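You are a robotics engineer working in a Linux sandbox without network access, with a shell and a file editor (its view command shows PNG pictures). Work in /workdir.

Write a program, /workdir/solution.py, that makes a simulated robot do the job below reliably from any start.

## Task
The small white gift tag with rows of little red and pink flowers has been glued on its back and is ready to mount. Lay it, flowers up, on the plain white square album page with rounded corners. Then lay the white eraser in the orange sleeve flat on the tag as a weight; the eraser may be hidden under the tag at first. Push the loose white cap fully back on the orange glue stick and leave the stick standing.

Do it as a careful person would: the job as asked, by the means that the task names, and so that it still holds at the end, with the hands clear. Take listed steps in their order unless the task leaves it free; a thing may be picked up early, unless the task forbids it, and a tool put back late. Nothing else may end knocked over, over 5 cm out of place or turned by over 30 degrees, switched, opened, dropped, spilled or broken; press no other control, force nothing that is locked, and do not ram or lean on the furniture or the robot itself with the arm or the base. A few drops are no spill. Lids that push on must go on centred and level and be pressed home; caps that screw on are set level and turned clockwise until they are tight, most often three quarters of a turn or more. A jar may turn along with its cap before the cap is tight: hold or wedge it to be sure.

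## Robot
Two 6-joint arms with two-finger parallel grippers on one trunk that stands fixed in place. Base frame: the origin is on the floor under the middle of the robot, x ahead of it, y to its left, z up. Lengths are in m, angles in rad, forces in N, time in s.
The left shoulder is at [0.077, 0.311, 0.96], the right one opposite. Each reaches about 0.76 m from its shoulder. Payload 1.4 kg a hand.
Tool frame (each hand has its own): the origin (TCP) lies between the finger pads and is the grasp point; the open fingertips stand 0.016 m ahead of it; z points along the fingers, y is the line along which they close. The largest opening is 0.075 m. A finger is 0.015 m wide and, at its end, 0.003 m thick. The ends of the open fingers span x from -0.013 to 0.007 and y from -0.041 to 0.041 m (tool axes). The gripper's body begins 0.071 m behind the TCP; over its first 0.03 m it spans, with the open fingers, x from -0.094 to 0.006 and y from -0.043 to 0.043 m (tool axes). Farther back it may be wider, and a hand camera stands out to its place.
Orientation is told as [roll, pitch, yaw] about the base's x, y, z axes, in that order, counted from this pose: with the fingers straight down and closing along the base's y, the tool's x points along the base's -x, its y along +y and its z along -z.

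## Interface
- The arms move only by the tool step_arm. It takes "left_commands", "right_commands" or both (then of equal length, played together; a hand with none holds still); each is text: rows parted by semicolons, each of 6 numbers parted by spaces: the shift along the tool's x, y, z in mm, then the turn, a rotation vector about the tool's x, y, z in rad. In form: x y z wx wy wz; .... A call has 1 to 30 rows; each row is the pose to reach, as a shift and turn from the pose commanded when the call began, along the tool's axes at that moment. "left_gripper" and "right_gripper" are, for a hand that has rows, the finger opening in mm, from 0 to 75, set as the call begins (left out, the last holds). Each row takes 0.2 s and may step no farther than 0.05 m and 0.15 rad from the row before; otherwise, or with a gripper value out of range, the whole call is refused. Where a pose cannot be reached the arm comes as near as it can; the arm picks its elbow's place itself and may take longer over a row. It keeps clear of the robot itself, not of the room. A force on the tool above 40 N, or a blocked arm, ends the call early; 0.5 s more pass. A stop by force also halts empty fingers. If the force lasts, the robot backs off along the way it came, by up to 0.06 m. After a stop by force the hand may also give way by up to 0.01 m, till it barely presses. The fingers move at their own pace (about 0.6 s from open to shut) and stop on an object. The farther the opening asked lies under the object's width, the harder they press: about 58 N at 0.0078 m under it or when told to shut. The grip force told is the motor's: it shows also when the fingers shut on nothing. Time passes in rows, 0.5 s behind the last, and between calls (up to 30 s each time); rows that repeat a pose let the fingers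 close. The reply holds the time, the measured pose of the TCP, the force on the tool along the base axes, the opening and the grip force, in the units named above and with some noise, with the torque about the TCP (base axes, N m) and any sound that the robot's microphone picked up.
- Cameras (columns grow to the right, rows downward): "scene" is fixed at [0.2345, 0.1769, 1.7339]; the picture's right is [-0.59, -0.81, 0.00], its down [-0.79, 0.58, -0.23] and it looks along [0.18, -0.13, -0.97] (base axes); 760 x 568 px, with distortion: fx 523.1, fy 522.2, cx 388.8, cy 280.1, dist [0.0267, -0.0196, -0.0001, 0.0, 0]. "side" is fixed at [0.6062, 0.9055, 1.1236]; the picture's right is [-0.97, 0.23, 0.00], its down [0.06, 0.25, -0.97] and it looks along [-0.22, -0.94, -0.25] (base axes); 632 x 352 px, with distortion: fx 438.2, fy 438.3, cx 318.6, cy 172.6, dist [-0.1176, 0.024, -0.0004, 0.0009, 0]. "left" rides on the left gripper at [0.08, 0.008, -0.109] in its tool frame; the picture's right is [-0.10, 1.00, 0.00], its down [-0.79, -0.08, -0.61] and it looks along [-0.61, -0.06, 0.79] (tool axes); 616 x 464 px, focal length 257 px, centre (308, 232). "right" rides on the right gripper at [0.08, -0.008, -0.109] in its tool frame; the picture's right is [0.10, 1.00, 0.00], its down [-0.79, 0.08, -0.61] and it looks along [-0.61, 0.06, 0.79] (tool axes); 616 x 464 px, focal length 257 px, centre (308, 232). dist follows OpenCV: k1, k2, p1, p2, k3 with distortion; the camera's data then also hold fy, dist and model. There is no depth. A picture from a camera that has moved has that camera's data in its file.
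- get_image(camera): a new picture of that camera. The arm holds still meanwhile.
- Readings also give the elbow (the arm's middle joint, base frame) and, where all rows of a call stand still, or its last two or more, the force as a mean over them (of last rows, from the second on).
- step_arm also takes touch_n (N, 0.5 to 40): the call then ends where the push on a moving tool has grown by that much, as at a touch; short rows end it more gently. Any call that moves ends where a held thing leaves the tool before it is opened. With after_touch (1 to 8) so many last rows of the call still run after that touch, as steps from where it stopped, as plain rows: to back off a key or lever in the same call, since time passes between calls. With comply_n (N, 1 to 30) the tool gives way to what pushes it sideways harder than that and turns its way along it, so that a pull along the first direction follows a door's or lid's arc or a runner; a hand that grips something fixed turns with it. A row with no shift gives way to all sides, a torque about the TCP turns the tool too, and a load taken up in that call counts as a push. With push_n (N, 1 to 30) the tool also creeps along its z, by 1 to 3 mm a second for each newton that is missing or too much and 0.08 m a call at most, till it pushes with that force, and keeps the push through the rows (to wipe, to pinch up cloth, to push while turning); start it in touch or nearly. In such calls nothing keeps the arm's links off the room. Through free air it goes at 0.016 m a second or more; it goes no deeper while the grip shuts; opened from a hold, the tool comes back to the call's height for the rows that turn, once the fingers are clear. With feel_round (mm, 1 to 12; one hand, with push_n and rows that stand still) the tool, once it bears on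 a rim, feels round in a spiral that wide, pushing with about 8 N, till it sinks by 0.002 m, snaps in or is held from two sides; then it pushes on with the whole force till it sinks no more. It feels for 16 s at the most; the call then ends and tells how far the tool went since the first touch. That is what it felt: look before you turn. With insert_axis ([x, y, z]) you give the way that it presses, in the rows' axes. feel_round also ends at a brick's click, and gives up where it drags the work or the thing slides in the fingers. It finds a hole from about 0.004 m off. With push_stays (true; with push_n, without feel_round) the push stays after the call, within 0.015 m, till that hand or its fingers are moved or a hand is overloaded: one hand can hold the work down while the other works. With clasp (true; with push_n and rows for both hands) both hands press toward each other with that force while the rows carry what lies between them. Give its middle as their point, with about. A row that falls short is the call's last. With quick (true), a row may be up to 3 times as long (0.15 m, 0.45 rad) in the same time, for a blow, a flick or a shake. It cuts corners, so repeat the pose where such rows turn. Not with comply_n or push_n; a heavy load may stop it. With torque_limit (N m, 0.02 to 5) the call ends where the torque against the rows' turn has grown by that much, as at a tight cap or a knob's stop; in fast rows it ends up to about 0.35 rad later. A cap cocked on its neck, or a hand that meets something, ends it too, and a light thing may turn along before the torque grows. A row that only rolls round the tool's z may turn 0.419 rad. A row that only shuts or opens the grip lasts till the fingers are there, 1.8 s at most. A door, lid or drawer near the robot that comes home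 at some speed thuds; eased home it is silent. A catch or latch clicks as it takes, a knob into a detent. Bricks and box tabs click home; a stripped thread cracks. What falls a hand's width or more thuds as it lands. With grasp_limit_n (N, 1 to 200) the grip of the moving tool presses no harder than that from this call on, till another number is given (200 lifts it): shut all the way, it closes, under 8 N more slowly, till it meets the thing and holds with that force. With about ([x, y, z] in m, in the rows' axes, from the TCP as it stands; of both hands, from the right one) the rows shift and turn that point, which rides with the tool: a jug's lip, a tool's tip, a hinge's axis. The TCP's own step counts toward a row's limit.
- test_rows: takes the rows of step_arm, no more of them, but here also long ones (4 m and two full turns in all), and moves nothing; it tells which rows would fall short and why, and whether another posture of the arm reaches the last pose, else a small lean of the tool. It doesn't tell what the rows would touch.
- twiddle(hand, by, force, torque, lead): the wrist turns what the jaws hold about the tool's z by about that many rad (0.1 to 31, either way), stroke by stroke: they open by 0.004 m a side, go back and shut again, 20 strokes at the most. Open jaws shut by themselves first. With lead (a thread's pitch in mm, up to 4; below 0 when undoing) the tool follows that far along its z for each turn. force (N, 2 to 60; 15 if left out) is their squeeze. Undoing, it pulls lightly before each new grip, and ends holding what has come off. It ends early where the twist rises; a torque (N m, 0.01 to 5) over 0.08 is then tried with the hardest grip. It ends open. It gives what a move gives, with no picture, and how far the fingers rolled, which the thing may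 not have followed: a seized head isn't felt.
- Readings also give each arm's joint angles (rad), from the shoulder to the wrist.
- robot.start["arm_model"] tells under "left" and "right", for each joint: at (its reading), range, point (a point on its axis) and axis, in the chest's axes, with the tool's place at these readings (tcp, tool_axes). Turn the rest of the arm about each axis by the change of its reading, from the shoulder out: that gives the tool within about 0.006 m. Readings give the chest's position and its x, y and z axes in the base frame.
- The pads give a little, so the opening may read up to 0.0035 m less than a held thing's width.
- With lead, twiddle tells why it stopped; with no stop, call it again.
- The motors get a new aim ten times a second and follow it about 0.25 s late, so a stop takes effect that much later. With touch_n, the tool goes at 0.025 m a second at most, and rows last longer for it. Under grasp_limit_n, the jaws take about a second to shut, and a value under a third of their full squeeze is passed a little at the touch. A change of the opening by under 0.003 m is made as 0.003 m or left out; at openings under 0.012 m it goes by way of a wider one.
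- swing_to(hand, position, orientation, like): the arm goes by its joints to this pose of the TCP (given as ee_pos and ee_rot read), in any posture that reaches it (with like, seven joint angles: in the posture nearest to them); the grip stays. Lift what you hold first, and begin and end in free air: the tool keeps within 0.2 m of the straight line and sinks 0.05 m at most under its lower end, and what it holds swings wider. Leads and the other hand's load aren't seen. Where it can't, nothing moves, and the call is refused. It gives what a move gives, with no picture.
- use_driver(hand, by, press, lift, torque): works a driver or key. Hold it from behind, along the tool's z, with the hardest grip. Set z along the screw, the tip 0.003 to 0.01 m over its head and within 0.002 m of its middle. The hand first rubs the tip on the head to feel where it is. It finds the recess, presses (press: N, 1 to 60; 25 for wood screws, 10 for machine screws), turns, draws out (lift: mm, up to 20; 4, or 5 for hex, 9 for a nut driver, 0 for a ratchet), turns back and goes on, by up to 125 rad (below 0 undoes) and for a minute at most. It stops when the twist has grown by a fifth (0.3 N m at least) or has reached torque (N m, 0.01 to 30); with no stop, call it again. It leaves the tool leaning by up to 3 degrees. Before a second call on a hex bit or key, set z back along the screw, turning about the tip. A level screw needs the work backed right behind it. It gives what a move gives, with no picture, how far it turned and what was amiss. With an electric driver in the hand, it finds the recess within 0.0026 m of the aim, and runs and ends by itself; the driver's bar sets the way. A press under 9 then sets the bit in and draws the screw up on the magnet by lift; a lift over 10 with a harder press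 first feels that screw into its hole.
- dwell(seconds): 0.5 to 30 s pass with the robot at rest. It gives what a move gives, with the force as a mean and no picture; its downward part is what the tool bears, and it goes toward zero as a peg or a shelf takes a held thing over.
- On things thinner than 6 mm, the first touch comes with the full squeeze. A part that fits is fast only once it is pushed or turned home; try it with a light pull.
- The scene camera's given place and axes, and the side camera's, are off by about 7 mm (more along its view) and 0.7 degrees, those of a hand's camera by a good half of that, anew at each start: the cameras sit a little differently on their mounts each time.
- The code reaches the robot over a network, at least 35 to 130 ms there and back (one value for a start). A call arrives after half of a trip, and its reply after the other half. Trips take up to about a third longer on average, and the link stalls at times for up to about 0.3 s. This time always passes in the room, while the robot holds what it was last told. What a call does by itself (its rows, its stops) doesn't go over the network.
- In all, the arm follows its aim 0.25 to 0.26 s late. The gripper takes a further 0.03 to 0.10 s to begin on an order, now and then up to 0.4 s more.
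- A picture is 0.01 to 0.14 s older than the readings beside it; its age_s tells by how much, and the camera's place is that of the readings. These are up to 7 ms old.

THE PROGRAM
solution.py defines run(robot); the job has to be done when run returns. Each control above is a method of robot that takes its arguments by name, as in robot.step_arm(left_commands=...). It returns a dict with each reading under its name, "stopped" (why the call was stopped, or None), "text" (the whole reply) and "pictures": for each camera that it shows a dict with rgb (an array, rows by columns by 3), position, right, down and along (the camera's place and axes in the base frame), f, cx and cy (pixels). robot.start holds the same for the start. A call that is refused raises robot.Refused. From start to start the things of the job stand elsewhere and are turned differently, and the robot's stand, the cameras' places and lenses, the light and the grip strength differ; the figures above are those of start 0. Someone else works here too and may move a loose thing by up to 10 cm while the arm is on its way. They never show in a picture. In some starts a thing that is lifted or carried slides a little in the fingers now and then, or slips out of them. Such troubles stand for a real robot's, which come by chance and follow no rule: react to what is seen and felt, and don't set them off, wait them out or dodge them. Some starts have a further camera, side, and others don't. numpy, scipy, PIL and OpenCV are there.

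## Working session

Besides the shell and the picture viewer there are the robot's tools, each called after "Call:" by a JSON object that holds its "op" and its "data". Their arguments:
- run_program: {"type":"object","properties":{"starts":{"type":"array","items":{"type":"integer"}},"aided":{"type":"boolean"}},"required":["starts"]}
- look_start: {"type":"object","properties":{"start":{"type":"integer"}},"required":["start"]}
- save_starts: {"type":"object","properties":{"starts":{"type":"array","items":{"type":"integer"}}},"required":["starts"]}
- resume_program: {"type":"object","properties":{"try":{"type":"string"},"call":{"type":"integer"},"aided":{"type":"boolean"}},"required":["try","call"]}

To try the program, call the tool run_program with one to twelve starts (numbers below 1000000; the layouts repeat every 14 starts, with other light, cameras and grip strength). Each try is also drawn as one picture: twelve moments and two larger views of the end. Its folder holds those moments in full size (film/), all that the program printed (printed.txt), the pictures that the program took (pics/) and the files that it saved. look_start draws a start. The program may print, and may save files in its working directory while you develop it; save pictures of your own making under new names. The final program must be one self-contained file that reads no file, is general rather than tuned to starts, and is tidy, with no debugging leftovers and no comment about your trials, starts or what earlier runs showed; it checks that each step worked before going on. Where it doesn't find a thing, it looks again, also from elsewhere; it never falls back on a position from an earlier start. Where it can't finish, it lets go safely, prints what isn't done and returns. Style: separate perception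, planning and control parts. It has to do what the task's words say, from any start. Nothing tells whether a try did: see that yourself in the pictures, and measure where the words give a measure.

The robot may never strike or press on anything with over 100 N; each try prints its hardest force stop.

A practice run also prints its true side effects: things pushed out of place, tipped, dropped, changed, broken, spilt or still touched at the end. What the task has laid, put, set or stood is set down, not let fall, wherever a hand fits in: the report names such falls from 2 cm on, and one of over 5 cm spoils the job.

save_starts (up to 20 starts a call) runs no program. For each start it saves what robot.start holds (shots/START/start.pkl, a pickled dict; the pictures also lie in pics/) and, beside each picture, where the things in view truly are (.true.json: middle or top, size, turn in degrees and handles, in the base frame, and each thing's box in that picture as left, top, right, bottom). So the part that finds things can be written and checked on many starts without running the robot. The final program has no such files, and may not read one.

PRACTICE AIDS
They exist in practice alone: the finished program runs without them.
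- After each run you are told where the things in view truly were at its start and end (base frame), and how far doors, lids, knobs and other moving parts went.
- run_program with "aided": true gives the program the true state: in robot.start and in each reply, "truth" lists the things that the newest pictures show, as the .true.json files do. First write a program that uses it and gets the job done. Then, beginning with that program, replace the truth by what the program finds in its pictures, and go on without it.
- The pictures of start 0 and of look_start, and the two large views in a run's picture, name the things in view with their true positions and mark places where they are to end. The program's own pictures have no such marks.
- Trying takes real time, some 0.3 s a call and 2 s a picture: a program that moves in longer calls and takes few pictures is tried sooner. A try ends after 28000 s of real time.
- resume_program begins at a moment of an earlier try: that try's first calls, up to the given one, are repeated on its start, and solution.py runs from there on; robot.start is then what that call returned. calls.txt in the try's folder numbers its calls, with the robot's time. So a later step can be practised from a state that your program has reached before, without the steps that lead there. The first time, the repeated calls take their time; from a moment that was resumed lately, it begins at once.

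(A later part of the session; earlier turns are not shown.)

```bash
cd /workdir && wc -l src/* && cat mk.sh mkfinal.sh && cat src/70_job.py
```

```text
  111 src/00_geometry.py
  228 src/10_vision.py
  144 src/20_shapes.py
  291 src/30_finding.py
  113 src/40_kinematics.py
  219 src/50_planning.py
  181 src/60_control.py
  538 src/70_job.py
 1825 total
#!/bin/bash
# usage: mk.sh [experiment.py]   development build with logging hooks
cd /workdir; cat src/[0-9]*.py dev/hooks.py $1 > solution.py; python3 -m py_compile solution.py
#!/bin/bash
# the final program: the sources without the lines that only serve development
cd /workdir; cat src/[0-9]*.py | grep -v '# DEV$' > solution.py; python3 -m py_compile solution.py && python3 dev/lint.py

# ======================================================================================
# The job
# ======================================================================================

class Scene:
    """Where the things were seen last, and the ways to look for them."""

    def __init__(self, robot):
        self.robot, self.places = robot, {}

    def survey(self, *kinds):
        """Notes where the scene camera shows these things."""
        picture = self.robot.get_image(camera="scene")["pictures"]["scene"]
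        view = View(picture)
        keep(view, picture)  # DEV
        for kind in kinds:
            sighting = locate(view, kind)
            if sighting:
                self.places[kind] = kind.grounded(view, sighting.pose)
        return view

    def likely_places(self, arm, kind):
        """Places to look for a thing, from the likeliest to a sweep over the arm's side."""
        if kind in self.places:
            yield self.places.pop(kind)
        if arm.load is None:
            arm.park()
        view, base = self.survey(kind), arm.kinematics.base
        if kind in self.places:
            yield self.places.pop(kind)
        yield from sorted(kind.hints(view), key=lambda hint: level_distance(hint[:3, 3], base))[:3]
        for reach, angle in product((0.40, 0.54), (0, 25, -20, 45)):
            toward_middle = heading(-np.sign(base[1]) * angle * DEG)
            yield flat_pose(base * [1, 1, 0] + reach * toward_middle + kind.height * UP)

    def note(self, arm, kind, sighting):
        """Keeps what a hand's camera has shown, and lets the arm's calibration learn from it."""
        pose = arm.calibration.level_by(arm.joints, sighting.pose, kind.height, kind.levels)
        self.places[kind] = pose
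        return pose

    def seek(self, arm, kind):
        """Finds a thing with the hand's camera from above and gives its pose."""
        for place in self.likely_places(arm, kind):
            for _ in range(2):
                arm.travel(self.planner(arm).looking(place))
                sighting = locate(arm.look(), kind, place)
                if not sighting:
                    break
                aimed_at, place = place, self.note(arm, kind, sighting)
                if level_distance(aimed_at[:3, 3], place[:3, 3]) < 0.06:
                    return place
        raise Trouble(f"the {kind.name} is not to be seen")

    def recall(self, arm, kind):
        return self.places[kind] if kind in self.places else self.seek(arm, kind)

    def track(self, arm, kind, view=None, leeway=0.015):
        """Measures a thing anew from close by and makes sure that it has stayed in place."""
        expected, view = self.places.pop(kind), view or arm.look()
        sighting = (locate_near(view, kind, expected, 25) or locate(view, kind)
                    or confirm(view, kind, expected))
        if not sighting:
            raise Trouble(f"the {kind.name} is no longer in its place")
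        pose = self.note(arm, kind, sighting)
        say("  track", kind.name, step_between(expected, pose) * np.repeat([1e3, 57.3], 3))  # DEV
        if level_distance(pose[:3, 3], expected[:3, 3]) > leeway:
            raise Trouble(f"the {kind.name} has moved")
        return pose

    def planner(self, arm):
        """A planner that keeps clear of the stick and, with the left hand, of the cap."""
        standing = [(STICK_KIND, NECK_TOP)] + [(CAP_KIND, CAP_HEIGHT)] * (arm.side == "left")
        return Planner(arm.kinematics, [(self.places[kind][:3, 3], height)
                                        for kind, height in standing if kind in self.places])


class Step:
    """One step of the job.

    Its `attempt` looks, acts and checks, and raises Trouble in order to be tried again. `aim` tells
    the step in words, and `opening` is that of the fingers round the thing to take.
    """

    TRIES = 6
    aim, opening = "", FULL_OPENING

    def __init__(self, scene, arm):
        self.scene, self.arm = scene, arm

    def carry_out(self):
        """Tries till the step has worked, and tells whether it has."""
        reason = None
        for count in range(self.TRIES):
            try:
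                if count:
                    self.back_off(start_over=count % 2 == 0)
                self.attempt()
                return True
            except Trouble as trouble:
                reason = trouble
                res("TROUBLE", reason, true_all(self.arm.robot))  # DEV
        with suppress(Trouble):
            self.give_up()
        print(f"Not done: {self.aim}, because {reason}.")
        return False

    def attempt(self):
        raise NotImplementedError

    def back_off(self, start_over):
        """Gets clear after a failure; to start over, it also empties the hand."""
        self.arm.lift(0.02, pace=0.005)
        if start_over:
            self.put_back()

    def give_up(self):
        self.arm.lift(0.02, pace=0.005)
        self.put_back()

    def put_back(self):
        """Sets down what the hand holds where it was taken."""
        arm = self.arm
        if arm.load is not None:
            arm.climb()
            arm.move(arm.aloft(arm.source), shifted(arm.source, 0.02 * UP))
            arm.move(arm.source, pace=0.004)
            self.release()

    def grasp(self, thing, width, force):
        """Shuts the fingers on the thing that stands between them at this pose."""
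        arm = self.arm
        load, source = inverse(arm.pose) @ thing, arm.pose
        load[1, 3] = 0    # the fingers centre it
        arm.grip(0, 6, grasp_limit_n=force)
        if abs(arm.opening - width) > 6 * MM:
            arm.grip(self.opening)
            raise Trouble("the fingers have missed")
        arm.load, arm.source = load, source

    def release(self):
        self.arm.load = None
        self.arm.grip(self.opening, 4)
        self.arm.lift(0.05, pace=0.008, hold=1)

    def check_grip(self):
        if self.arm.opening < 8 * MM:
            self.arm.load = None
            raise Trouble("the load has slipped out of the fingers")

    def look_past_load(self, shape, hull):
        """Measures how the load sits in the hand by now, and gives the view with it left out."""
        self.check_grip()
        arm, view = self.arm, self.arm.look()
        old = arm.load  # DEV
        arm.load = locate_held(view, shape, arm.pose, arm.load)
        change = step_between(old, arm.load) * np.repeat([1e3, 57.3], 3)  # DEV
        if abs(change).max() > 2.5: res("SLID", change)  # DEV
        view.hide(apply(arm.pose @ arm.load, hull), 2)
        return view


class TagStep(Step):
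    aim, opening = "laying the tag on the page", TAG_OPENING

    def __init__(self, scene, arm):
        super().__init__(scene, arm)
        self.twist = 0.0    # how the tag is turned against the hand that holds it
        self.yaw = None     # how it was turned when it was last in the hand
        self.laid = None    # its pose on the page, shifted from the page's middle

    def attempt(self):
        if self.arm.load is None:
            if self.yaw is not None and self.lies_on_page():
                return
            if self.arm.source is not None:
                self.arm.park()
            view = self.scene.survey(TAG_KIND, PAGE_KIND, STICK_KIND, CAP_KIND)
            bare_eraser = locate(view, ERASER_KIND)
            if bare_eraser:
                self.draw_to_edge(view, bare_eraser.pose)
                self.take(FALLEN_TAG_KIND, (8, 18))
            else:
                self.take(TAG_KIND, (3, 8))
        self.lay()
        if not self.lies_on_page():
            raise Trouble("the tag does not lie on the page")

    def draw_to_edge(self, view, eraser):
        """A tag that has fallen on the table is drawn along till it overhangs the table's edge."""
        scene, arm = self.scene, self.arm
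        others = [eraser, scene.recall(arm, PAGE_KIND)]
        edge = locate_table_edge(view, eraser)
        arm.grip(STROKE_OPENING, 1)
        for _ in range(16):
            tag = scene.seek(arm, FALLEN_TAG_KIND)
            if apply(inverse(edge), tag[:3, 3])[0] < 0.09:
                arm.travel(Planner.along_edge(edge, tag))
                tag, view = scene.track(arm, FALLEN_TAG_KIND, leeway=0.025), arm.look()
                view.hide(apply(tag, TAG.corners))
                edge = locate_table_edge(view, tag)
            berth = scene.planner(arm).tag_berth(tag, edge, others)
            ahead, aside, _ = apply(inverse(berth), tag[:3, 3])
            skew = wrapped(yaw_of(tag) - yaw_of(berth), np.pi)
            res("  stroke", round(ahead / MM), round(aside / MM), round(skew / DEG), "edge", (edge[:3, 3] / MM).round(), (tag[:2, 3] / MM).round(), true_all(arm.robot)[:30])  # DEV
            if ahead < 3 * MM and abs(aside) < 0.03 and abs(skew) < 15 * DEG:
                return
            start, end = scene.planner(arm).tag_stroke(tag, berth)
            arm.move(shifted(start, 0.03 * UP), hold=1)
            arm.move(start, end, pace=0.006, hold=1)
            arm.lift(0.03, pace=0.006)
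        raise Trouble("the fallen tag does not get to the table's edge")

    def take(self, kind, rise):
        """Slips one finger under the overhanging edge, and pinches while that finger rises by so
        many mm ahead and up."""
        scene, arm = self.scene, self.arm
        tag = scene.seek(arm, kind)
        if kind is TAG_KIND:
            scene.places[ERASER_KIND] = flat_pose([*tag[:2, 3], TABLE], yaw_of(tag) + np.pi / 2)
        arm.grip(self.opening, 1)
        arm.travel(scene.planner(arm).tag_pick(tag).tip_at(tag, -42, 18))
        tag = scene.track(arm, kind, leeway=0.025)
        pinch = scene.planner(arm).tag_pick(tag)
        arm.settle(pinch.tip_at(tag, -36, -8), (1.5 * MM, 1.2 * MM))
        tag = scene.track(arm, kind)
        arm.settle(pinch.tip_at(tag, -34, -8), (1.5 * MM, 1.0 * MM))
        arm.move(pinch.tip_at(tag, -15, -8), pace=0.004)
        arm.move(pinch.tip_at(tag, -13.5, -2.5), pace=0.003)
        arm.move(shifted(arm.pose, MM * (rise[0] * pinch.ahead + rise[1] * UP)), pace=0.003,
                 hold=2, opening=0, grasp_limit_n=35)
        source = arm.pose
        arm.lift(25 * MM, pace=0.006, hold=1)
        if not card_shows(arm.look(), arm.pose):
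            raise Trouble("the tag is not between the fingers")
        arm.load, arm.source = np.eye(4), source
        self.yaw = yaw_of(scene.places.pop(kind))
        self.twist = self.yaw - pinch.yaw

    def track_page(self, leeway):
        view = self.arm.look()
        view.hide(apply(self.arm.pose, PINCHED_TAG), 2)
        return self.scene.track(self.arm, PAGE_KIND, view, leeway)

    def lay(self):
        """Sets the tag's far edge on the page, opens and draws the finger out from under it."""
        scene, arm = self.scene, self.arm
        scene.survey(PAGE_KIND)
        page = scene.recall(arm, PAGE_KIND)
        pinch = scene.planner(arm).tag_lay(page, arm.pose)
        arm.move(shifted(pinch.laying(page, 25), -0.02 * pinch.ahead), hold=1)
        page = self.track_page(0.04)
        pinch = scene.planner(arm).tag_lay(page, arm.pose)
        arm.move(pinch.laying(page, 13), pace=0.006, hold=1)
        page = self.track_page(0.015)
        arm.settle(pinch.laying(page, 4.5), (1.5 * MM, 1.5 * MM), TIP)
        arm.load, self.yaw = None, pinch.yaw + self.twist
        arm.grip(8 * MM, 3)
        arm.move(pinch.lowering(page, 14 * DEG, self.opening), pinch.tip_at(page, -38, 11),
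                 pace=0.003, opening=self.opening)
        arm.move(pinch.tip_at(page, -46, 40))

    def lies_on_page(self):
        """Whether the tag lies on the page; it notes where."""
        scene, arm = self.scene, self.arm
        arm.grip(FULL_OPENING, 1)
        page = scene.recall(arm, PAGE_KIND)
        arm.travel(scene.planner(arm).looking(page))
        view = arm.look()
        tag = locate_flowers(view, page, self.yaw)
        if tag is not None:
            view.hide(apply(tag, TAG.corners), 1)
        page = scene.track(arm, PAGE_KIND, view, 0.12)
        tag = locate_flowers(arm.look(), page, self.yaw)
        if tag is None or level_distance(tag[:3, 3], page[:3, 3]) > 0.03:
            return False
        self.laid = shifted(tag, -page[:3, 3])
        res("tag on page", self.laid[:2, 3] / MM, round(wrapped(yaw_of(tag) - yaw_of(page), np.pi / 2) / DEG), true_offset(self.arm.robot, "floral tag", "album page"))  # DEV
        return True

    def back_off(self, start_over):
        """The tag stays in the hand, since it is hard to take again."""
        super().back_off(start_over=False)

    def release(self):
        arm = self.arm
        arm.load = None
        arm.grip(self.opening, 3)
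        arm.move(shifted(arm.pose, -0.025 * heading(bearing(arm.pose[:3, 2]))), pace=0.004)


class EraserStep(Step):
    aim, opening = "laying the eraser on the tag", FULL_OPENING

    def __init__(self, scene, arm, laid_tag):
        super().__init__(scene, arm)
        self.laid_tag = laid_tag
        self.dip = None    # of the fingers that hold the eraser

    def tag(self):
        return shifted(self.laid_tag, self.scene.recall(self.arm, PAGE_KIND)[:3, 3])

    def attempt(self):
        if self.arm.load is None:
            self.take()
        self.lay()
        self.inspect()

    def take(self):
        scene, arm = self.scene, self.arm
        arm.grip(self.opening, 1)
        tag, eraser = self.tag(), scene.seek(arm, ERASER_KIND)
        arm.move(scene.planner(arm).eraser_pick(eraser, tag).at(eraser, 0, 50), hold=1)
        eraser = scene.track(arm, ERASER_KIND)
        taking = scene.planner(arm).eraser_pick(eraser, tag)
        arm.settle(taking.at(eraser, 2, 17, TIP), (2 * MM, 3 * MM), TIP)
        eraser = scene.track(arm, ERASER_KIND)
        arm.settle(taking.at(eraser, 2, 5.5, TIP), (1.5 * MM, 1.2 * MM), TIP)
        self.grasp(eraser, ERASER_LENGTH, 40)
        self.dip = taking.dip
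        arm.lift(20 * MM, pace=0.006, hold=1)
        self.look_past_load(SLEEVE, ERASER_CORNERS)

    def lay(self):
        """Lowers the eraser in steps, and at each looks anew at it and at the page."""
        scene, arm = self.scene, self.arm
        laying = scene.planner(arm).eraser_lay(self.tag(), self.dip)

        def over_tag(up):
            yaw = bearing(laying.rotation @ arm.load[:3, 0])
            return flat_pose(self.tag()[:3, 3] + up * MM * UP, yaw) @ inverse(arm.load)

        for up, pace, leeway in ((25, 0.012, 0.025), (10, 0.005, 0.015)):
            arm.move(over_tag(up), pace=pace, hold=1)
            scene.track(arm, PAGE_KIND, self.look_past_load(SLEEVE, ERASER_CORNERS), leeway)
            res("  eraser z", (apply(arm.pose @ arm.load, 6 * MM * UP) - scene.places[PAGE_KIND][:3, 3]) / MM, true_offset(arm.robot, "eraser", "album page")[1:2])  # DEV
        arm.settle(over_tag(2), (1.5 * MM, 1.2 * MM), arm.load[:3, 3])
        scene.places[ERASER_KIND] = arm.pose @ arm.load
        self.release()

    def inspect(self):
        """Makes sure that the eraser lies flat in the middle of the tag."""
        view = self.arm.look()
        weight = locate_near(view, WEIGHT_KIND, self.scene.places[ERASER_KIND], 45)
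        if not weight:
            raise Trouble("the eraser does not lie flat where it was laid")
        view.hide(apply(weight.pose, ERASER_CORNERS))
        self.scene.track(self.arm, PAGE_KIND, view)
        res("eraser", (weight.position - self.tag()[:3, 3]) / MM, true_offset(self.arm.robot, "eraser", "floral tag"))  # DEV
        if level_distance(weight.position, self.tag()[:3, 3]) > 0.012:
            raise Trouble("the eraser does not lie on the tag")


class CapStep(Step):
    aim, opening = "pushing the cap on the glue stick", CAP_OPENING

    def __init__(self, scene, arm):
        super().__init__(scene, arm)
        self.dip = self.yaw = None    # of the fingers that hold the cap over the stick
        self.hooked = self.home = False

    @property
    def engaged(self):
        """Whether the held cap is on the neck, so that lifting it may lift the stick."""
        return self.hooked and self.arm.load is not None

    @property
    def mouth(self):
        """The middle of the cap's opening, in the tool frame."""
        return self.arm.load[:3, 3]

    def attempt(self):
        if not self.home:
            if self.arm.load is None:
                self.take()
            if not self.engaged:
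                self.hook()
            self.work_on()
            self.press_home()
        self.inspect()

    def take(self):
        scene, arm = self.scene, self.arm
        self.hooked = False
        arm.grip(self.opening, 1)
        scene.survey(STICK_KIND, CAP_KIND)
        stick, cap = scene.seek(arm, STICK_KIND), scene.seek(arm, CAP_KIND)
        taking = scene.planner(arm).cap_pick(cap, stick)
        arm.move(taking.at(cap, 0, 110), taking.at(cap, 0, 60), hold=1)
        arm.settle(taking.at(scene.track(arm, CAP_KIND), -1.5, 28), (1.2 * MM, 2 * MM))
        cap = scene.track(arm, CAP_KIND, leeway=0.005)
        self.grasp(flat_pose(cap[:3, 3], taking.yaw), 2 * CAP_RADIUS, 30)
        self.dip = taking.dip
        self.look_past_load(CAP, CAP_HULL)

    def cap_at(self, place, ahead=0, up=0, tilt=(0, 0)):
        """The tool pose with the cap's mouth this many mm from the place, and its left edge raised
        and its near edge dipped by so many degrees."""
        mouth = place + MM * (ahead * heading(self.yaw) + up * UP)
        rotation = turn(UP * self.yaw) @ turn([tilt[0] * DEG, -tilt[1] * DEG, 0])
        return make_pose(mouth, rotation) @ inverse(self.arm.load)

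    def track_neck(self, leeway):
        stick = self.scene.track(self.arm, STICK_KIND, self.look_past_load(CAP, CAP_HULL), leeway)
        return apply(stick, NECK_TOP * UP)

    def hook(self):
        """The cap fits too closely to be aimed on straight. Its near edge is dipped and drawn
        against the neck, which centres the stick, and then it is turned level."""
        arm, planner, dipped = self.arm, self.scene.planner(self.arm), (0, HOOK_TILT)
        stick = self.scene.recall(arm, STICK_KIND)
        if planner.capping_comfort(stick, self.dip) < 0:
            raise Trouble("the cap is not held so that it reaches the stick")
        self.yaw = planner.outward(stick)
        top = self.cap_at(apply(stick, NECK_TOP * UP), 0, 32)
        arm.move(shifted(arm.pose, max(0, top[2, 3] - arm.pose[2, 3] - 0.01) * UP), top, hold=1)
        arm.move(self.cap_at(self.track_neck(0.025), -7, 12, dipped), pace=0.005, hold=1)
        for _ in range(5):
            neck = self.track_neck(0.015)
            goal = self.cap_at(neck, -7, 2, dipped)
            miss = (apply(goal, self.mouth) - apply(arm.pose, self.mouth)) @ turn(self.yaw * UP)
            res("  over neck", miss / MM, true_offset(arm.robot, "glue stick cap", "glue stick")[1:2])  # DEV
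            if np.all(np.abs(miss) < (3 * MM, 1.2 * MM, 1.5 * MM)):
                break
            arm.settle(goal, (1.5 * MM, 1 * MM), self.mouth, 3)
        arm.move(self.cap_at(neck, 4, 1.5, dipped), pace=0.002)
        self.hooked = True
        levelling = ((4, -1.5, 15), (3, -3, 10), (1.5, -5, 5), (0, -6, 0))
        arm.move(*(self.cap_at(neck, ahead, up, (0, tilt)) for ahead, up, tilt in levelling),
                 pace=0.002)

    def seat(self):
        """How far the neck reaches into the held cap, and how far it is off the cap's middle."""
        self.check_grip()
        cap = self.arm.pose @ self.arm.load
        neck = locate_neck(self.arm.look(), cap, self.scene.places[STICK_KIND][:3, 3])
        if neck is None:
            self.hooked = False
            raise Trouble("the stick is not to be seen under the cap")
        self.scene.places[STICK_KIND] = flat_pose([*apply(neck, -NECK_TOP * UP)[:2], TABLE])
        mouth = apply(inverse(neck), cap[:3, 3])
        res("  seat", -mouth / MM, "tilt", turn(-self.yaw * UP) @ neck[:3, 2] / DEG * [1, 1, 0], "z %.1f" % ((TABLE + NECK_TOP - cap[2, 3]) / MM), self.arm.sounds, true_cap(self.arm.robot))  # DEV
        return -mouth[2], np.hypot(*mouth[:2])

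    def above_foot(self):
        """The place at the height of the cap's mouth that lies right above the stick's foot."""
        return np.r_[self.scene.places[STICK_KIND][:2, 3], apply(self.arm.pose, self.mouth)[2]]

    def push(self, force, rock=0):
        """Pushes from right above the stick's foot, while the cap rocks round by some degrees."""
        tilts = [rock * heading(angle * DEG)[:2] for angle in range(0, 361, 30)] if rock else []
        poses = [self.cap_at(self.above_foot(), tilt=tilt) for tilt in [(0, 0), *tilts, (0, 0)]]
        self.arm.press(poses, self.mouth, force)

    def work_on(self):
        """Works the cap over the neck with a light push. If it won't go, it is lifted off."""
        arm = self.arm
        arm.sounds = ""
        depth, off_centre = self.seat()
        for force, rock in ((2.5, 0), (3.5, 0), (3, 5), (4, 7), (6, 0), (4, 7)):
            if off_centre > 2.5 * MM:
                arm.lift(4 * MM, pace=0.003)
                arm.settle(self.cap_at(self.above_foot()), (1 * MM, 2 * MM), self.mouth, 3)
            self.push(force, rock)
            depth, off_centre = self.seat()
            if depth > 5 * MM:
                return
        self.push(0)
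        resting = arm.pose
        arm.lift(10 * MM, pace=0.003)
        self.hooked = self.seat()[0] > -4 * MM
        if self.hooked:
            arm.move(resting, pace=0.003)
        raise Trouble("the cap does not go over the neck")

    def press_home(self):
        """Pushes harder step by step till the cap snaps home, and eases off before it lets go."""
        for force in (5, 9, 12, 15, 18, 21):
            self.push(force)
            depth = self.seat()[0]
            if "snap" in self.arm.sounds:
                break
        self.push(force / 2)
        self.seat()
        self.push(0.5)
        if "snap" not in self.arm.sounds and depth < SEATED_DEPTH - 1 * MM:
            raise Trouble("the cap does not go home")
        self.scene.places[CAPPED_KIND] = self.scene.places.pop(STICK_KIND)
        self.home = True
        self.release()

    def inspect(self):
        """Makes sure that the stick stands with the cap on it."""
        stick = self.scene.seek(self.arm, CAPPED_KIND)
        if not is_capped(self.arm.look(), stick):
            self.scene.places[STICK_KIND], self.home = stick, False
            raise Trouble("the cap is not on the stick")

    def back_off(self, start_over):
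        if not self.engaged:
            super().back_off(start_over)

    def give_up(self):
        """A cap that is on the neck is left there."""
        if self.engaged:
            self.push(0.5)
            self.release()
        else:
            super().give_up()


def clear_away(arm):
    """Parks the arm; if it is held up on the way, it rises a little and tries once more."""
    try:
        arm.park()
    except Trouble:
        with suppress(Trouble):
            arm.lift(0.03)
            arm.park()
    if not arm.parked:
        print(f"Not done: taking the {arm.side} hand clear.")


def run(robot):
    robot = spy(robot)  # DEV
    scene, left, right = Scene(robot), Arm(robot, "left"), Arm(robot, "right")
    clear_away(right)
    tag_step = TagStep(scene, left)
    if tag_step.carry_out():
        EraserStep(scene, left, tag_step.laid).carry_out()
    else:
        print(f"Not done: {EraserStep.aim}, because the tag is not on the page.")
    clear_away(left)
    CapStep(scene, right).carry_out()
    clear_away(right)
    scene.survey()  # DEV
    res("END", true_all(robot))  # DEV
```

```bash
cd /workdir && cat src/00_geometry.py src/10_vision.py src/20_shapes.py
```

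```text
"""Mount the floral tag on the album page, weigh it down with the eraser and cap the glue stick.

Parts: geometry, perception (pictures to poses), planning (poses to hand poses), control (hand
poses to motion) and the job's steps. Poses are 4 x 4 matrices in the base frame; lengths are in m.
"""
from contextlib import suppress
from copy import copy
from functools import cached_property
from itertools import combinations, compress, product

import cv2
import numpy as np
from scipy import ndimage
from scipy.spatial.transform import Rotation

# ======================================================================================
# Geometry
# ======================================================================================

MM = 0.001
DEG = np.pi / 180
UP = np.array([0.0, 0.0, 1.0])
FINGERS_DOWN = np.diag([-1.0, 1.0, -1.0])


def unit(vector):
    vector = np.asarray(vector, float)
    return vector / np.maximum(np.linalg.norm(vector, axis=-1, keepdims=True), 1e-12)


def turn(rotation_vector):
    """The rotation matrix of a rotation vector; turn_of goes the other way."""
    return cv2.Rodrigues(np.array(rotation_vector, float))[0]


def turn_of(rotation):
    return Rotation.from_matrix(rotation).as_rotvec()


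def make_pose(position=(0, 0, 0), rotation=np.eye(3)):
    pose = np.eye(4)
    pose[:3, :3], pose[:3, 3] = rotation, position
    return pose


def inverse(pose):
    return make_pose(-pose[:3, :3].T @ pose[:3, 3], pose[:3, :3].T)


def apply(pose, points):
    return np.asarray(points, float) @ pose[:3, :3].T + pose[:3, 3]


def shifted(pose, shift):
    return make_pose(pose[:3, 3] + shift, pose[:3, :3])


def nudged(pose, step):
    """The pose shifted by step[:3] and turned about its own origin by step[3:]."""
    return make_pose(pose[:3, 3] + step[:3], turn(step[3:]) @ pose[:3, :3])


def step_between(start, end):
    """The step that nudges one pose to the other."""
    return np.r_[end[:3, 3] - start[:3, 3], turn_of(end[:3, :3] @ start[:3, :3].T)]


def between(start, end, count):
    """Evenly spaced poses after the start, up to and with the end."""
    return [nudged(start, step_between(start, end) * (k + 1) / count) for k in range(count)]


def steps_needed(start, end, longest_shift, longest_turn):
    shift, rotation = np.linalg.norm(step_between(start, end).reshape(2, 3), axis=1)
    return int(max(shift / longest_shift, rotation / longest_turn)) + 1


def axes_from(z_axis, y_hint):
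    z = unit(z_axis)
    y = unit(y_hint - z * np.dot(y_hint, z))
    return np.column_stack([np.cross(y, z), y, z])


def heading(angle):
    """The level unit vector at this angle from the x axis; bearing goes the other way."""
    return np.array([np.cos(angle), np.sin(angle), 0.0])


def bearing(vector):
    return np.arctan2(vector[1], vector[0])


def wrapped(angle, period=2 * np.pi):
    return (angle + period / 2) % period - period / 2


def flat_pose(position, yaw=0.0):
    return make_pose(position, turn(UP * yaw))


def yaw_of(pose):
    return bearing(pose[:3, 0])


def level_distance(first, second):
    return np.hypot(*(np.asarray(first)[:2] - np.asarray(second)[:2]))


class Trouble(Exception):
    """A step could not be carried out as planned."""


# ======================================================================================
# Perception: cameras and outline fitting
# ======================================================================================

FAINT_EDGE, FIRM_EDGE = 2.0, 5.0    # grey levels per pixel


class View:
    """A picture together with its camera, whose tilt and height are in some doubt."""

    def __init__(self, picture, pose=None, lean_doubt=0.7 * DEG, rise_doubt=12 * MM):
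        self.rgb = picture["rgb"].astype(np.float32)
        self.lean_doubt, self.rise_doubt = lean_doubt, rise_doubt
        self.pose = camera_pose(picture) if pose is None else pose
        self.focal = np.array([picture["f"], picture.get("fy", picture["f"])], float)
        self.centre = np.array([picture["cx"], picture["cy"]], float) - 0.5
        self.distortion = np.array(picture.get("dist", np.zeros(5)), float)
        self.hidden = np.zeros(self.rgb.shape[:2], bool)
        self._tones, self._slopes = {}, {}

    @cached_property
    def smooth(self):
        return cv2.GaussianBlur(self.rgb, (0, 0), 0.6)

    @cached_property
    def patches(self):
        return Patches(self)

    def project(self, points):
        local = apply(inverse(self.pose), points)
        x, y = (local[..., i] / np.maximum(local[..., 2], 0.005) for i in (0, 1))
        k1, k2, p1, p2, k3 = self.distortion
        r2 = np.minimum(x * x + y * y, 1.5)
        radial = 1 + r2 * (k1 + r2 * (k2 + r2 * k3))
        bent = np.stack([x * radial + 2 * p1 * x * y + p2 * (r2 + 2 * x * x),
                         y * radial + p1 * (r2 + 2 * y * y) + 2 * p2 * x * y], -1)
        return bent * self.focal + self.centre

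    def on_level(self, pixels, height):
        """The points at this height that the pixels show."""
        plain = (np.asarray(pixels, float).reshape(-1, 1, 2) - self.centre) / self.focal
        plain = cv2.undistortPoints(plain, np.eye(3), self.distortion)[:, 0]
        rays = np.c_[plain, np.ones(len(plain))] @ self.pose[:3, :3].T
        eye = self.pose[:3, 3]
        return eye + rays * ((height - eye[2]) / np.minimum(rays[:, 2:], -1e-3))

    def shows(self, pixels, border=3):
        rows, columns = self.hidden.shape
        u, v = np.round(pixels[..., 0]).astype(int), np.round(pixels[..., 1]).astype(int)
        inside = (u >= border) & (u < columns - border) & (v >= border) & (v < rows - border)
        return inside & ~self.hidden[v.clip(0, rows - 1), u.clip(0, columns - 1)]

    def hide(self, points, margin=3):
        """Marks the convex hull of the points as covered by something else."""
        mask = np.zeros(self.hidden.shape, np.uint8)
        hull = cv2.convexHull(self.project(points).clip(-4000, 4000).round().astype(np.int32))
        cv2.fillConvexPoly(mask, hull, 1)
        self.hidden |= cv2.dilate(mask, np.ones((2 * margin + 1,) * 2, np.uint8)) > 0

    def tone(self, name):
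        """The picture as channels in which the inside of an outline stands out."""
        if name not in self._tones:
            red, green, blue = cv2.split(self.rgb)
            grey = (red + green + blue) / 3
            self._tones[name] = {"light": lambda: grey[..., None],
                                 "dark": lambda: -grey[..., None],
                                 "red": lambda: red[..., None],
                                 "not blue": lambda: -blue[..., None],
                                 "orange": lambda: (0.6 * red + 0.4 * green - blue)[..., None],
                                 "any": lambda: self.rgb / np.sqrt(3)}[name]()
        return self._tones[name]

    def slopes(self, name):
        """How a tone changes from column to column and from row to row."""
        if name not in self._slopes:
            blurred = ndimage.gaussian_filter(self.tone(name), (1.5, 1.5, 0))
            self._slopes[name] = np.gradient(blurred, axis=(1, 0))
        return self._slopes[name]

    def colours(self, points):
        """The colours at those of the points that the picture shows."""
        pixels = self.project(points)
        return sample(self.smooth, pixels[self.shows(pixels)])


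def camera_pose(picture):
    return make_pose(picture["position"], axes_from(picture["along"], np.array(picture["down"])))


def sample(image, pixels):
    """Interpolated values of an image (rows, columns, channels) at an array of pixels."""
    where = [pixels[..., 1], pixels[..., 0]]
    return np.stack([ndimage.map_coordinates(image[..., c], where, order=1, mode="nearest")
                     for c in range(image.shape[2])], -1)


class Outline:
    """Points on a thing's visible edges, in its own frame, with the edges' directions."""

    def __init__(self):
        self.points, self.tangents, self.outwards = (np.zeros((0, 3)) for _ in range(3))
        self.tones = np.zeros(0, "U8")

    def add(self, points, tangents, outwards, tone):
        self.points = np.vstack([self.points, points])
        self.tangents = np.vstack([self.tangents, np.broadcast_to(unit(tangents), points.shape)])
        self.outwards = np.vstack([self.outwards, np.broadcast_to(unit(outwards), points.shape)])
        self.tones = np.r_[self.tones, [tone] * len(points)]
        return self

    def line(self, start, end, outward, count, tone):
        start, end = np.array(start, float), np.array(end, float)
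        shares = (np.arange(count)[:, None] + 1) / (count + 1)
        return self.add(start + shares * (end - start), end - start, outward, tone)

    def arc(self, radius, height, angles, outward, tone):
        """A part of a circle round the z axis; outward None means away from the axis."""
        spokes = np.c_[np.cos(angles), np.sin(angles), np.zeros(len(angles))]
        return self.add(radius * spokes + height * UP, np.cross(UP, spokes),
                        spokes if outward is None else outward, tone)

    def seen(self, view, pose):
        """Places in the base frame, pixels and outward normals in the picture."""
        places = apply(pose, self.points)
        pixels = view.project(places)
        along = unit(view.project(apply(pose, self.points + 1e-4 * self.tangents)) - pixels)
        out = view.project(apply(pose, self.points + 1e-4 * self.outwards)) - pixels
        normals = along[:, ::-1] * [1, -1]
        return places, pixels, normals * np.where((normals * out).sum(1) < 0, -1, 1)[:, None]


def find_edges(view, pixels, normals, tones, reach):
    """Offset along each normal to the strongest edge within reach, and that edge's strength."""
    steps = np.arange(-reach - 2.5, reach + 2.6, 0.5)
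    offsets, strengths = np.zeros(len(pixels)), np.zeros(len(pixels))
    for tone in set(tones):
        chosen = tones == tone
        normal = normals[chosen][:, None, None]
        across = np.array([-1.0, 0.0, 1.0])[None, None, :, None] * normal[..., ::-1] * [1, -1]
        grid = pixels[chosen][:, None, None] + steps[None, :, None, None] * normal + across
        profile = sample(view.tone(tone), grid).mean(2)
        slope = -2 * ndimage.gaussian_filter1d(profile, 1.4, axis=1, order=1)
        slope = np.linalg.norm(slope, axis=2) if tone == "any" else slope[..., 0]
        peaks = (slope >= np.roll(slope, 1, 1)) & (slope >= np.roll(slope, -1, 1))
        favoured = peaks * np.sqrt(np.maximum(slope, 0)) * np.exp(-0.5 * (steps / reach) ** 2)
        best = favoured[:, 5:-5].argmax(1) + 5
        rows = np.arange(len(best))
        before, peak, after = (slope[rows, best + k] for k in (-1, 0, 1))
        vertex = (before - after) / np.minimum(before - 2 * peak + after, -1e-6)
        offsets[chosen] = steps[best] + 0.25 * vertex.clip(-1, 1)
        strengths[chosen] = peak * peaks[rows, best]
    return offsets, strengths


class Sighting:
    """A fitted pose. Support is the share of the visible outline that lies on edges, and
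    quality the same with each point counted by how well it does."""

    def __init__(self, pose, support, quality, visible):
        self.pose, self.support, self.quality, self.visible = pose, support, quality, visible
        self.position = pose[:3, 3]


def fit_outline(view, shape, guess, doubt, reaches=(6, 4, 3, 2, 2, 2), prior=None, axes=np.eye(3)):
    """Moves the shape from the guess onto the picture's edges, sought within ever fewer pixels.

    doubt holds the standard deviations of the prior pose along the axes: three shifts, three turns.
    """
    pose = guess
    prior = guess if prior is None else prior
    both = np.kron(np.eye(2), axes)
    stiffness = both @ np.diag(1 / np.square(doubt)) @ both.T
    for reach in reaches:
        outline = shape.outline(apply(inverse(pose), view.pose[:3, 3]))
        places, pixels, normals = outline.seen(view, pose)
        visible = view.shows(pixels)
        offsets, strengths = find_edges(view, pixels, normals, outline.tones, reach)
        edges = pixels + offsets[:, None] * normals
        trust = visible * np.clip(strengths / FIRM_EDGE, 0, 1) ** 2
        scatter = 0.3 if reach <= 2 else reach / 4
        for _ in range(3):
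            places = apply(pose, outline.points)
            pixels = view.project(places)
            misses = ((edges - pixels) * normals).sum(1)
            pull = np.stack([((view.project(places + 1e-5 * axis) - pixels) * normals).sum(1)
                             for axis in np.eye(3)], 1) / 1e-5
            jacobian = np.c_[pull, np.cross(places - pose[:3, 3], pull)]
            weights = trust / (1 + (misses / (1.5 * scatter)) ** 2) / scatter ** 2
            hessian = jacobian.T @ (jacobian * weights[:, None]) + stiffness
            force = jacobian.T @ (weights * misses) + stiffness @ step_between(pose, prior)
            pose = nudged(pose, np.linalg.solve(hessian, force))
    shares = (visible & (strengths > FAINT_EDGE)) / max(visible.sum(), 1)
    support, quality = shares @ (np.abs(misses) < 0.8), shares @ (1 / (1 + (misses / 0.4) ** 2))
    return Sighting(pose, support, quality, visible.mean())


def search_outline(view, shape, guess, radius, count=3):
    """The guess moved across the line of sight to the best matches within radius pixels."""
    outline = shape.outline(apply(inverse(guess), view.pose[:3, 3]))
    _, pixels, normals = outline.seen(view, guess)
    size = 2 * radius + 1
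    score, seen = np.zeros((size, size), np.float32), np.zeros((size, size), np.float32)
    pad = radius + size
    shown = np.pad(~view.hidden, pad).astype(np.float32)
    for tone in set(outline.tones):
        slopes = [np.pad(slope, ((pad, pad), (pad, pad), (0, 0))) for slope in view.slopes(tone)]
        chosen = outline.tones == tone
        for (u, v), normal in zip(np.round(pixels[chosen]).astype(int) + size, normals[chosen]):
            if not (0 <= u <= shown.shape[1] - size and 0 <= v <= shown.shape[0] - size):
                continue
            window = np.s_[v:v + size, u:u + size]
            across, down = slopes[0][window], slopes[1][window]
            rise = -(across * normal[0] + down * normal[1])
            rise = np.linalg.norm(rise, axis=2) if tone == "any" else rise[..., 0]
            total = np.sqrt((across ** 2 + down ** 2).sum(2))
            score += shown[window] * rise * np.abs(rise) / (total ** 2 + FAINT_EDGE ** 2)
            seen += shown[window]
    score /= np.maximum(seen, 0.7 * len(pixels))
    depth = apply(inverse(view.pose), guess[:3, 3])[2]
    matches = []
    for _ in range(count):
        v, u = np.unravel_index(score.argmax(), score.shape)
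        slide = view.pose[:3, :2] @ (np.array([u - radius, v - radius]) / view.focal * depth)
        matches.append(shifted(guess, slide))
        cv2.circle(score, (int(u), int(v)), 6, -1.0, -1)
    return matches


# ======================================================================================
# Perception: the shapes of the things and of the fingers
# ======================================================================================

TABLE = 0.76    # height of the table top


class Card:
    """A flat sheet round its origin, given by the straight stretches of its edge."""

    def __init__(self, stretches, tone):
        self.edge = Outline()
        self.corners = np.array([[*point, 0.0] for pair in stretches for point in pair]) * MM
        for start, end in zip(self.corners[::2], self.corners[1::2]):
            count = max(3, round(np.linalg.norm(end - start) / (3 * MM)))
            self.edge.line(start, end, np.cross(end - start, UP), count, tone)

    def outline(self, eye):
        return self.edge


def closed(corners):
    """The sides of a polygon."""
    return list(zip(corners, corners[1:] + corners[:1]))


# The tag's x axis points from its edge with the two clipped corners to its plain long edge.
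FLOWERS_OFF_CENTRE = 3 * MM
TAG = Card(closed([(25, -34), (25, 34), (-14, 34), (-25, 25), (-25, -25), (-14, -34)]), "red")
PAGE = Card([((40, -33), (40, 33)), ((35, 38), (-35, 38)),
             ((-40, 33), (-40, -33)), ((-35, -38), (35, -38))], "light")
TABLE_EDGE = Card([((0, 150), (0, -150))], "any")    # its x axis points into the table


class Blocks:
    """Boxes along x, each (from, to, width, height, tone) in mm, round an axis at the given height.

    Orange ones are sleeves: they have no end faces of their own.
    """

    def __init__(self, axis_height, blocks):
        self.axis_height, self.blocks = axis_height, blocks

    def outline(self, eye):
        outline, axes = Outline(), np.eye(3)
        faces = [(k, side * axes[k]) for k in range(3) for side in (1, -1)]
        for start, end, width, height, tone in self.blocks:
            middle = MM * np.array([(start + end) / 2, 0, self.axis_height])
            half = MM * np.array([end - start, width, height]) / 2
            facing = [normal @ (eye - middle) > half[k] and (k > 0 or tone != "orange")
                      for k, normal in faces]
            for (i, front), (j, back) in product(compress(faces, facing),
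                                                 compress(faces, np.logical_not(facing))):
                if i != j and (tone == "orange" or max(front[0], back[0]) < 1):
                    centre, along = middle + (front + back) * half, np.cross(front, back) * half
                    count = max(2, round(np.linalg.norm(along) / (1.3 * MM)))
                    outline.line(centre - along, centre + along, front + back, count, tone)
        return outline


# The eraser's x axis points from its bare end to its sleeve.
SLEEVE = Blocks(6, [(-8.7, 28.5, 22, 12, "orange")])
ERASER = Blocks(6, [*SLEEVE.blocks, (-31.2, -8.7, 21, 10.5, "light")])
ERASER_LENGTH = 62 * MM
ERASER_CORNERS = MM * np.array(list(product((-31, 31), (-11, 11), (0, 12))))


class Turned:
    """A round thing whose origin lies on its axis, at its foot by default; measures in mm.

    A wall runs from one (radius, height) to another and has a count of points and a tone. A rim has
    a (radius, height), the side of it that shows, the way out of the thing (1 is up) and a tone.
    """

    def __init__(self, walls, rims, origin=0.0):
        self.walls, self.rims, self.origin = walls, rims, origin

    def outline(self, eye):
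        outline, toward, distance = Outline(), bearing(eye), np.hypot(*eye[:2]) / MM
        for low, high, count, tone in self.walls:
            graze = np.arccos(min(low[0] / distance, 0.95))
            for spoke in (heading(toward - graze), heading(toward + graze)):
                ends = [(radius * spoke + height * UP) * MM for radius, height in (low, high)]
                outline.line(*ends, spoke, count, tone)
        for (radius, height), side, outward, tone in self.rims:
            angles = toward + (np.pi if side == "far" else 0) + np.linspace(-1.15, 1.15, 15)
            outline.arc(radius * MM, height * MM, angles, outward * UP, tone)
        outline.points -= self.origin * UP
        return outline


CAP_RADIUS, CAP_HEIGHT, NECK_TOP = 13.15 * MM, 33.5 * MM, 75.6 * MM
SEATED_DEPTH = 11.6 * MM    # how far the neck reaches into the cap when the cap is home
CAP_HULL = np.array([CAP_RADIUS * heading(angle) + height * UP
                     for angle in np.arange(16) * np.pi / 8 for height in (0, CAP_HEIGHT)])
BODY_WALLS = [((13.7, 0), (13.7, 8), 4, "light"), ((12.5, 11), (12.5, 59), 4, "any"),
              ((12.85, 61.5), (12.85, 64), 3, "light")]
BODY_RIMS = [((13.7, 0), "near", -1, "light"), ((13, 8.9), "near", -1, "not blue"),
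             ((12.8, 62.1), "near", 1, "not blue")]
CAP = Turned([((13.15, 1), (12.9, 31), 15, "light")],
             [((13.1, 0), "near", -1, "light"), ((12.5, 33), "far", 1, "light")])
STICK = Turned(BODY_WALLS + [((11.4, 67), (11.4, 75), 8, "light")],
               BODY_RIMS + [((11.5, 75.6), "near", -1, "light"), ((11.5, 75.6), "far", 1, "light")])
CAPPED_STICK = Turned(BODY_WALLS + [((13.15, 65), (12.9, 95), 15, "light")],
                      BODY_RIMS + [((12.5, 97), "far", 1, "light")])
BODY_FROM_NECK = Turned(BODY_WALLS, BODY_RIMS, origin=NECK_TOP)

FINGERTIP = 15.5 * MM
# One finger's edge as the hand camera sees it: along the pad, round the tip, back along the
# outside. Tool axes, with y counted outward from the pad.
FINGER_EDGE = MM * np.array([[-36.9, 0, -27.7], [-7.2, 0, 15.0], [5.2, 0, 15.2], [5.8, 2.6, 15.6],
                             [6.0, 7.4, -11.8], [6.2, 20.8, -44.4]])
# The room that the tag takes between the shut fingers, in the tool's axes.
PINCHED_TAG = MM * np.array(list(product((-42, 42), (-2.5, 2.5), (10, 62))))


class Fingers:
    """Both fingers at an opening: their outline, and convex hulls of them and of the palm."""

    def __init__(self, opening):
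        self.edge, self.hulls = Outline(), []
        for side in (1, -1):
            corners = (FINGER_EDGE + [0, opening / 2, 0]) * [1, side, 1]
            outwards = [(0, -side, 0), (0, -side, 0), (0, 0, 1), (0, side, 0), (0, side, 0)]
            for k, count in enumerate((10, 3, 2, 7, 10)):
                self.edge.line(corners[k], corners[k + 1], outwards[k], count, "dark")
            root = MM * np.array([[6, 0, -66], [6, 29, -64], [-65, 0, -64], [-65, 18, -64]])
            root = (root + [0, opening / 2, 0]) * [1, side, 1]
            self.hulls += [corners[:5], np.vstack([corners[[0, 4, 5]], root])]
        self.hulls.append(MM * np.array([[x, y, z] for x in (7, -94) for y in (-50, 50)
                                         for z in (-62, -120)]))

    def outline(self, eye):
        return self.edge


def fit_mount(picture, told_mount, opening):
    """A hand camera's real pose in the tool frame, from how it sees the open fingers."""
    view, fingers = View(picture, told_mount), Fingers(opening)
    doubt = np.r_[[4 * MM] * 3, [0.2 * DEG] * 3]
    fits = [fit_outline(view, fingers, guess, doubt, (8, 6, 4, 3, 2, 2), np.eye(4))
            for guess in search_outline(view, fingers, np.eye(4), 22)]
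    return inverse(max(fits, key=lambda fit: fit.support).pose) @ view.pose
```

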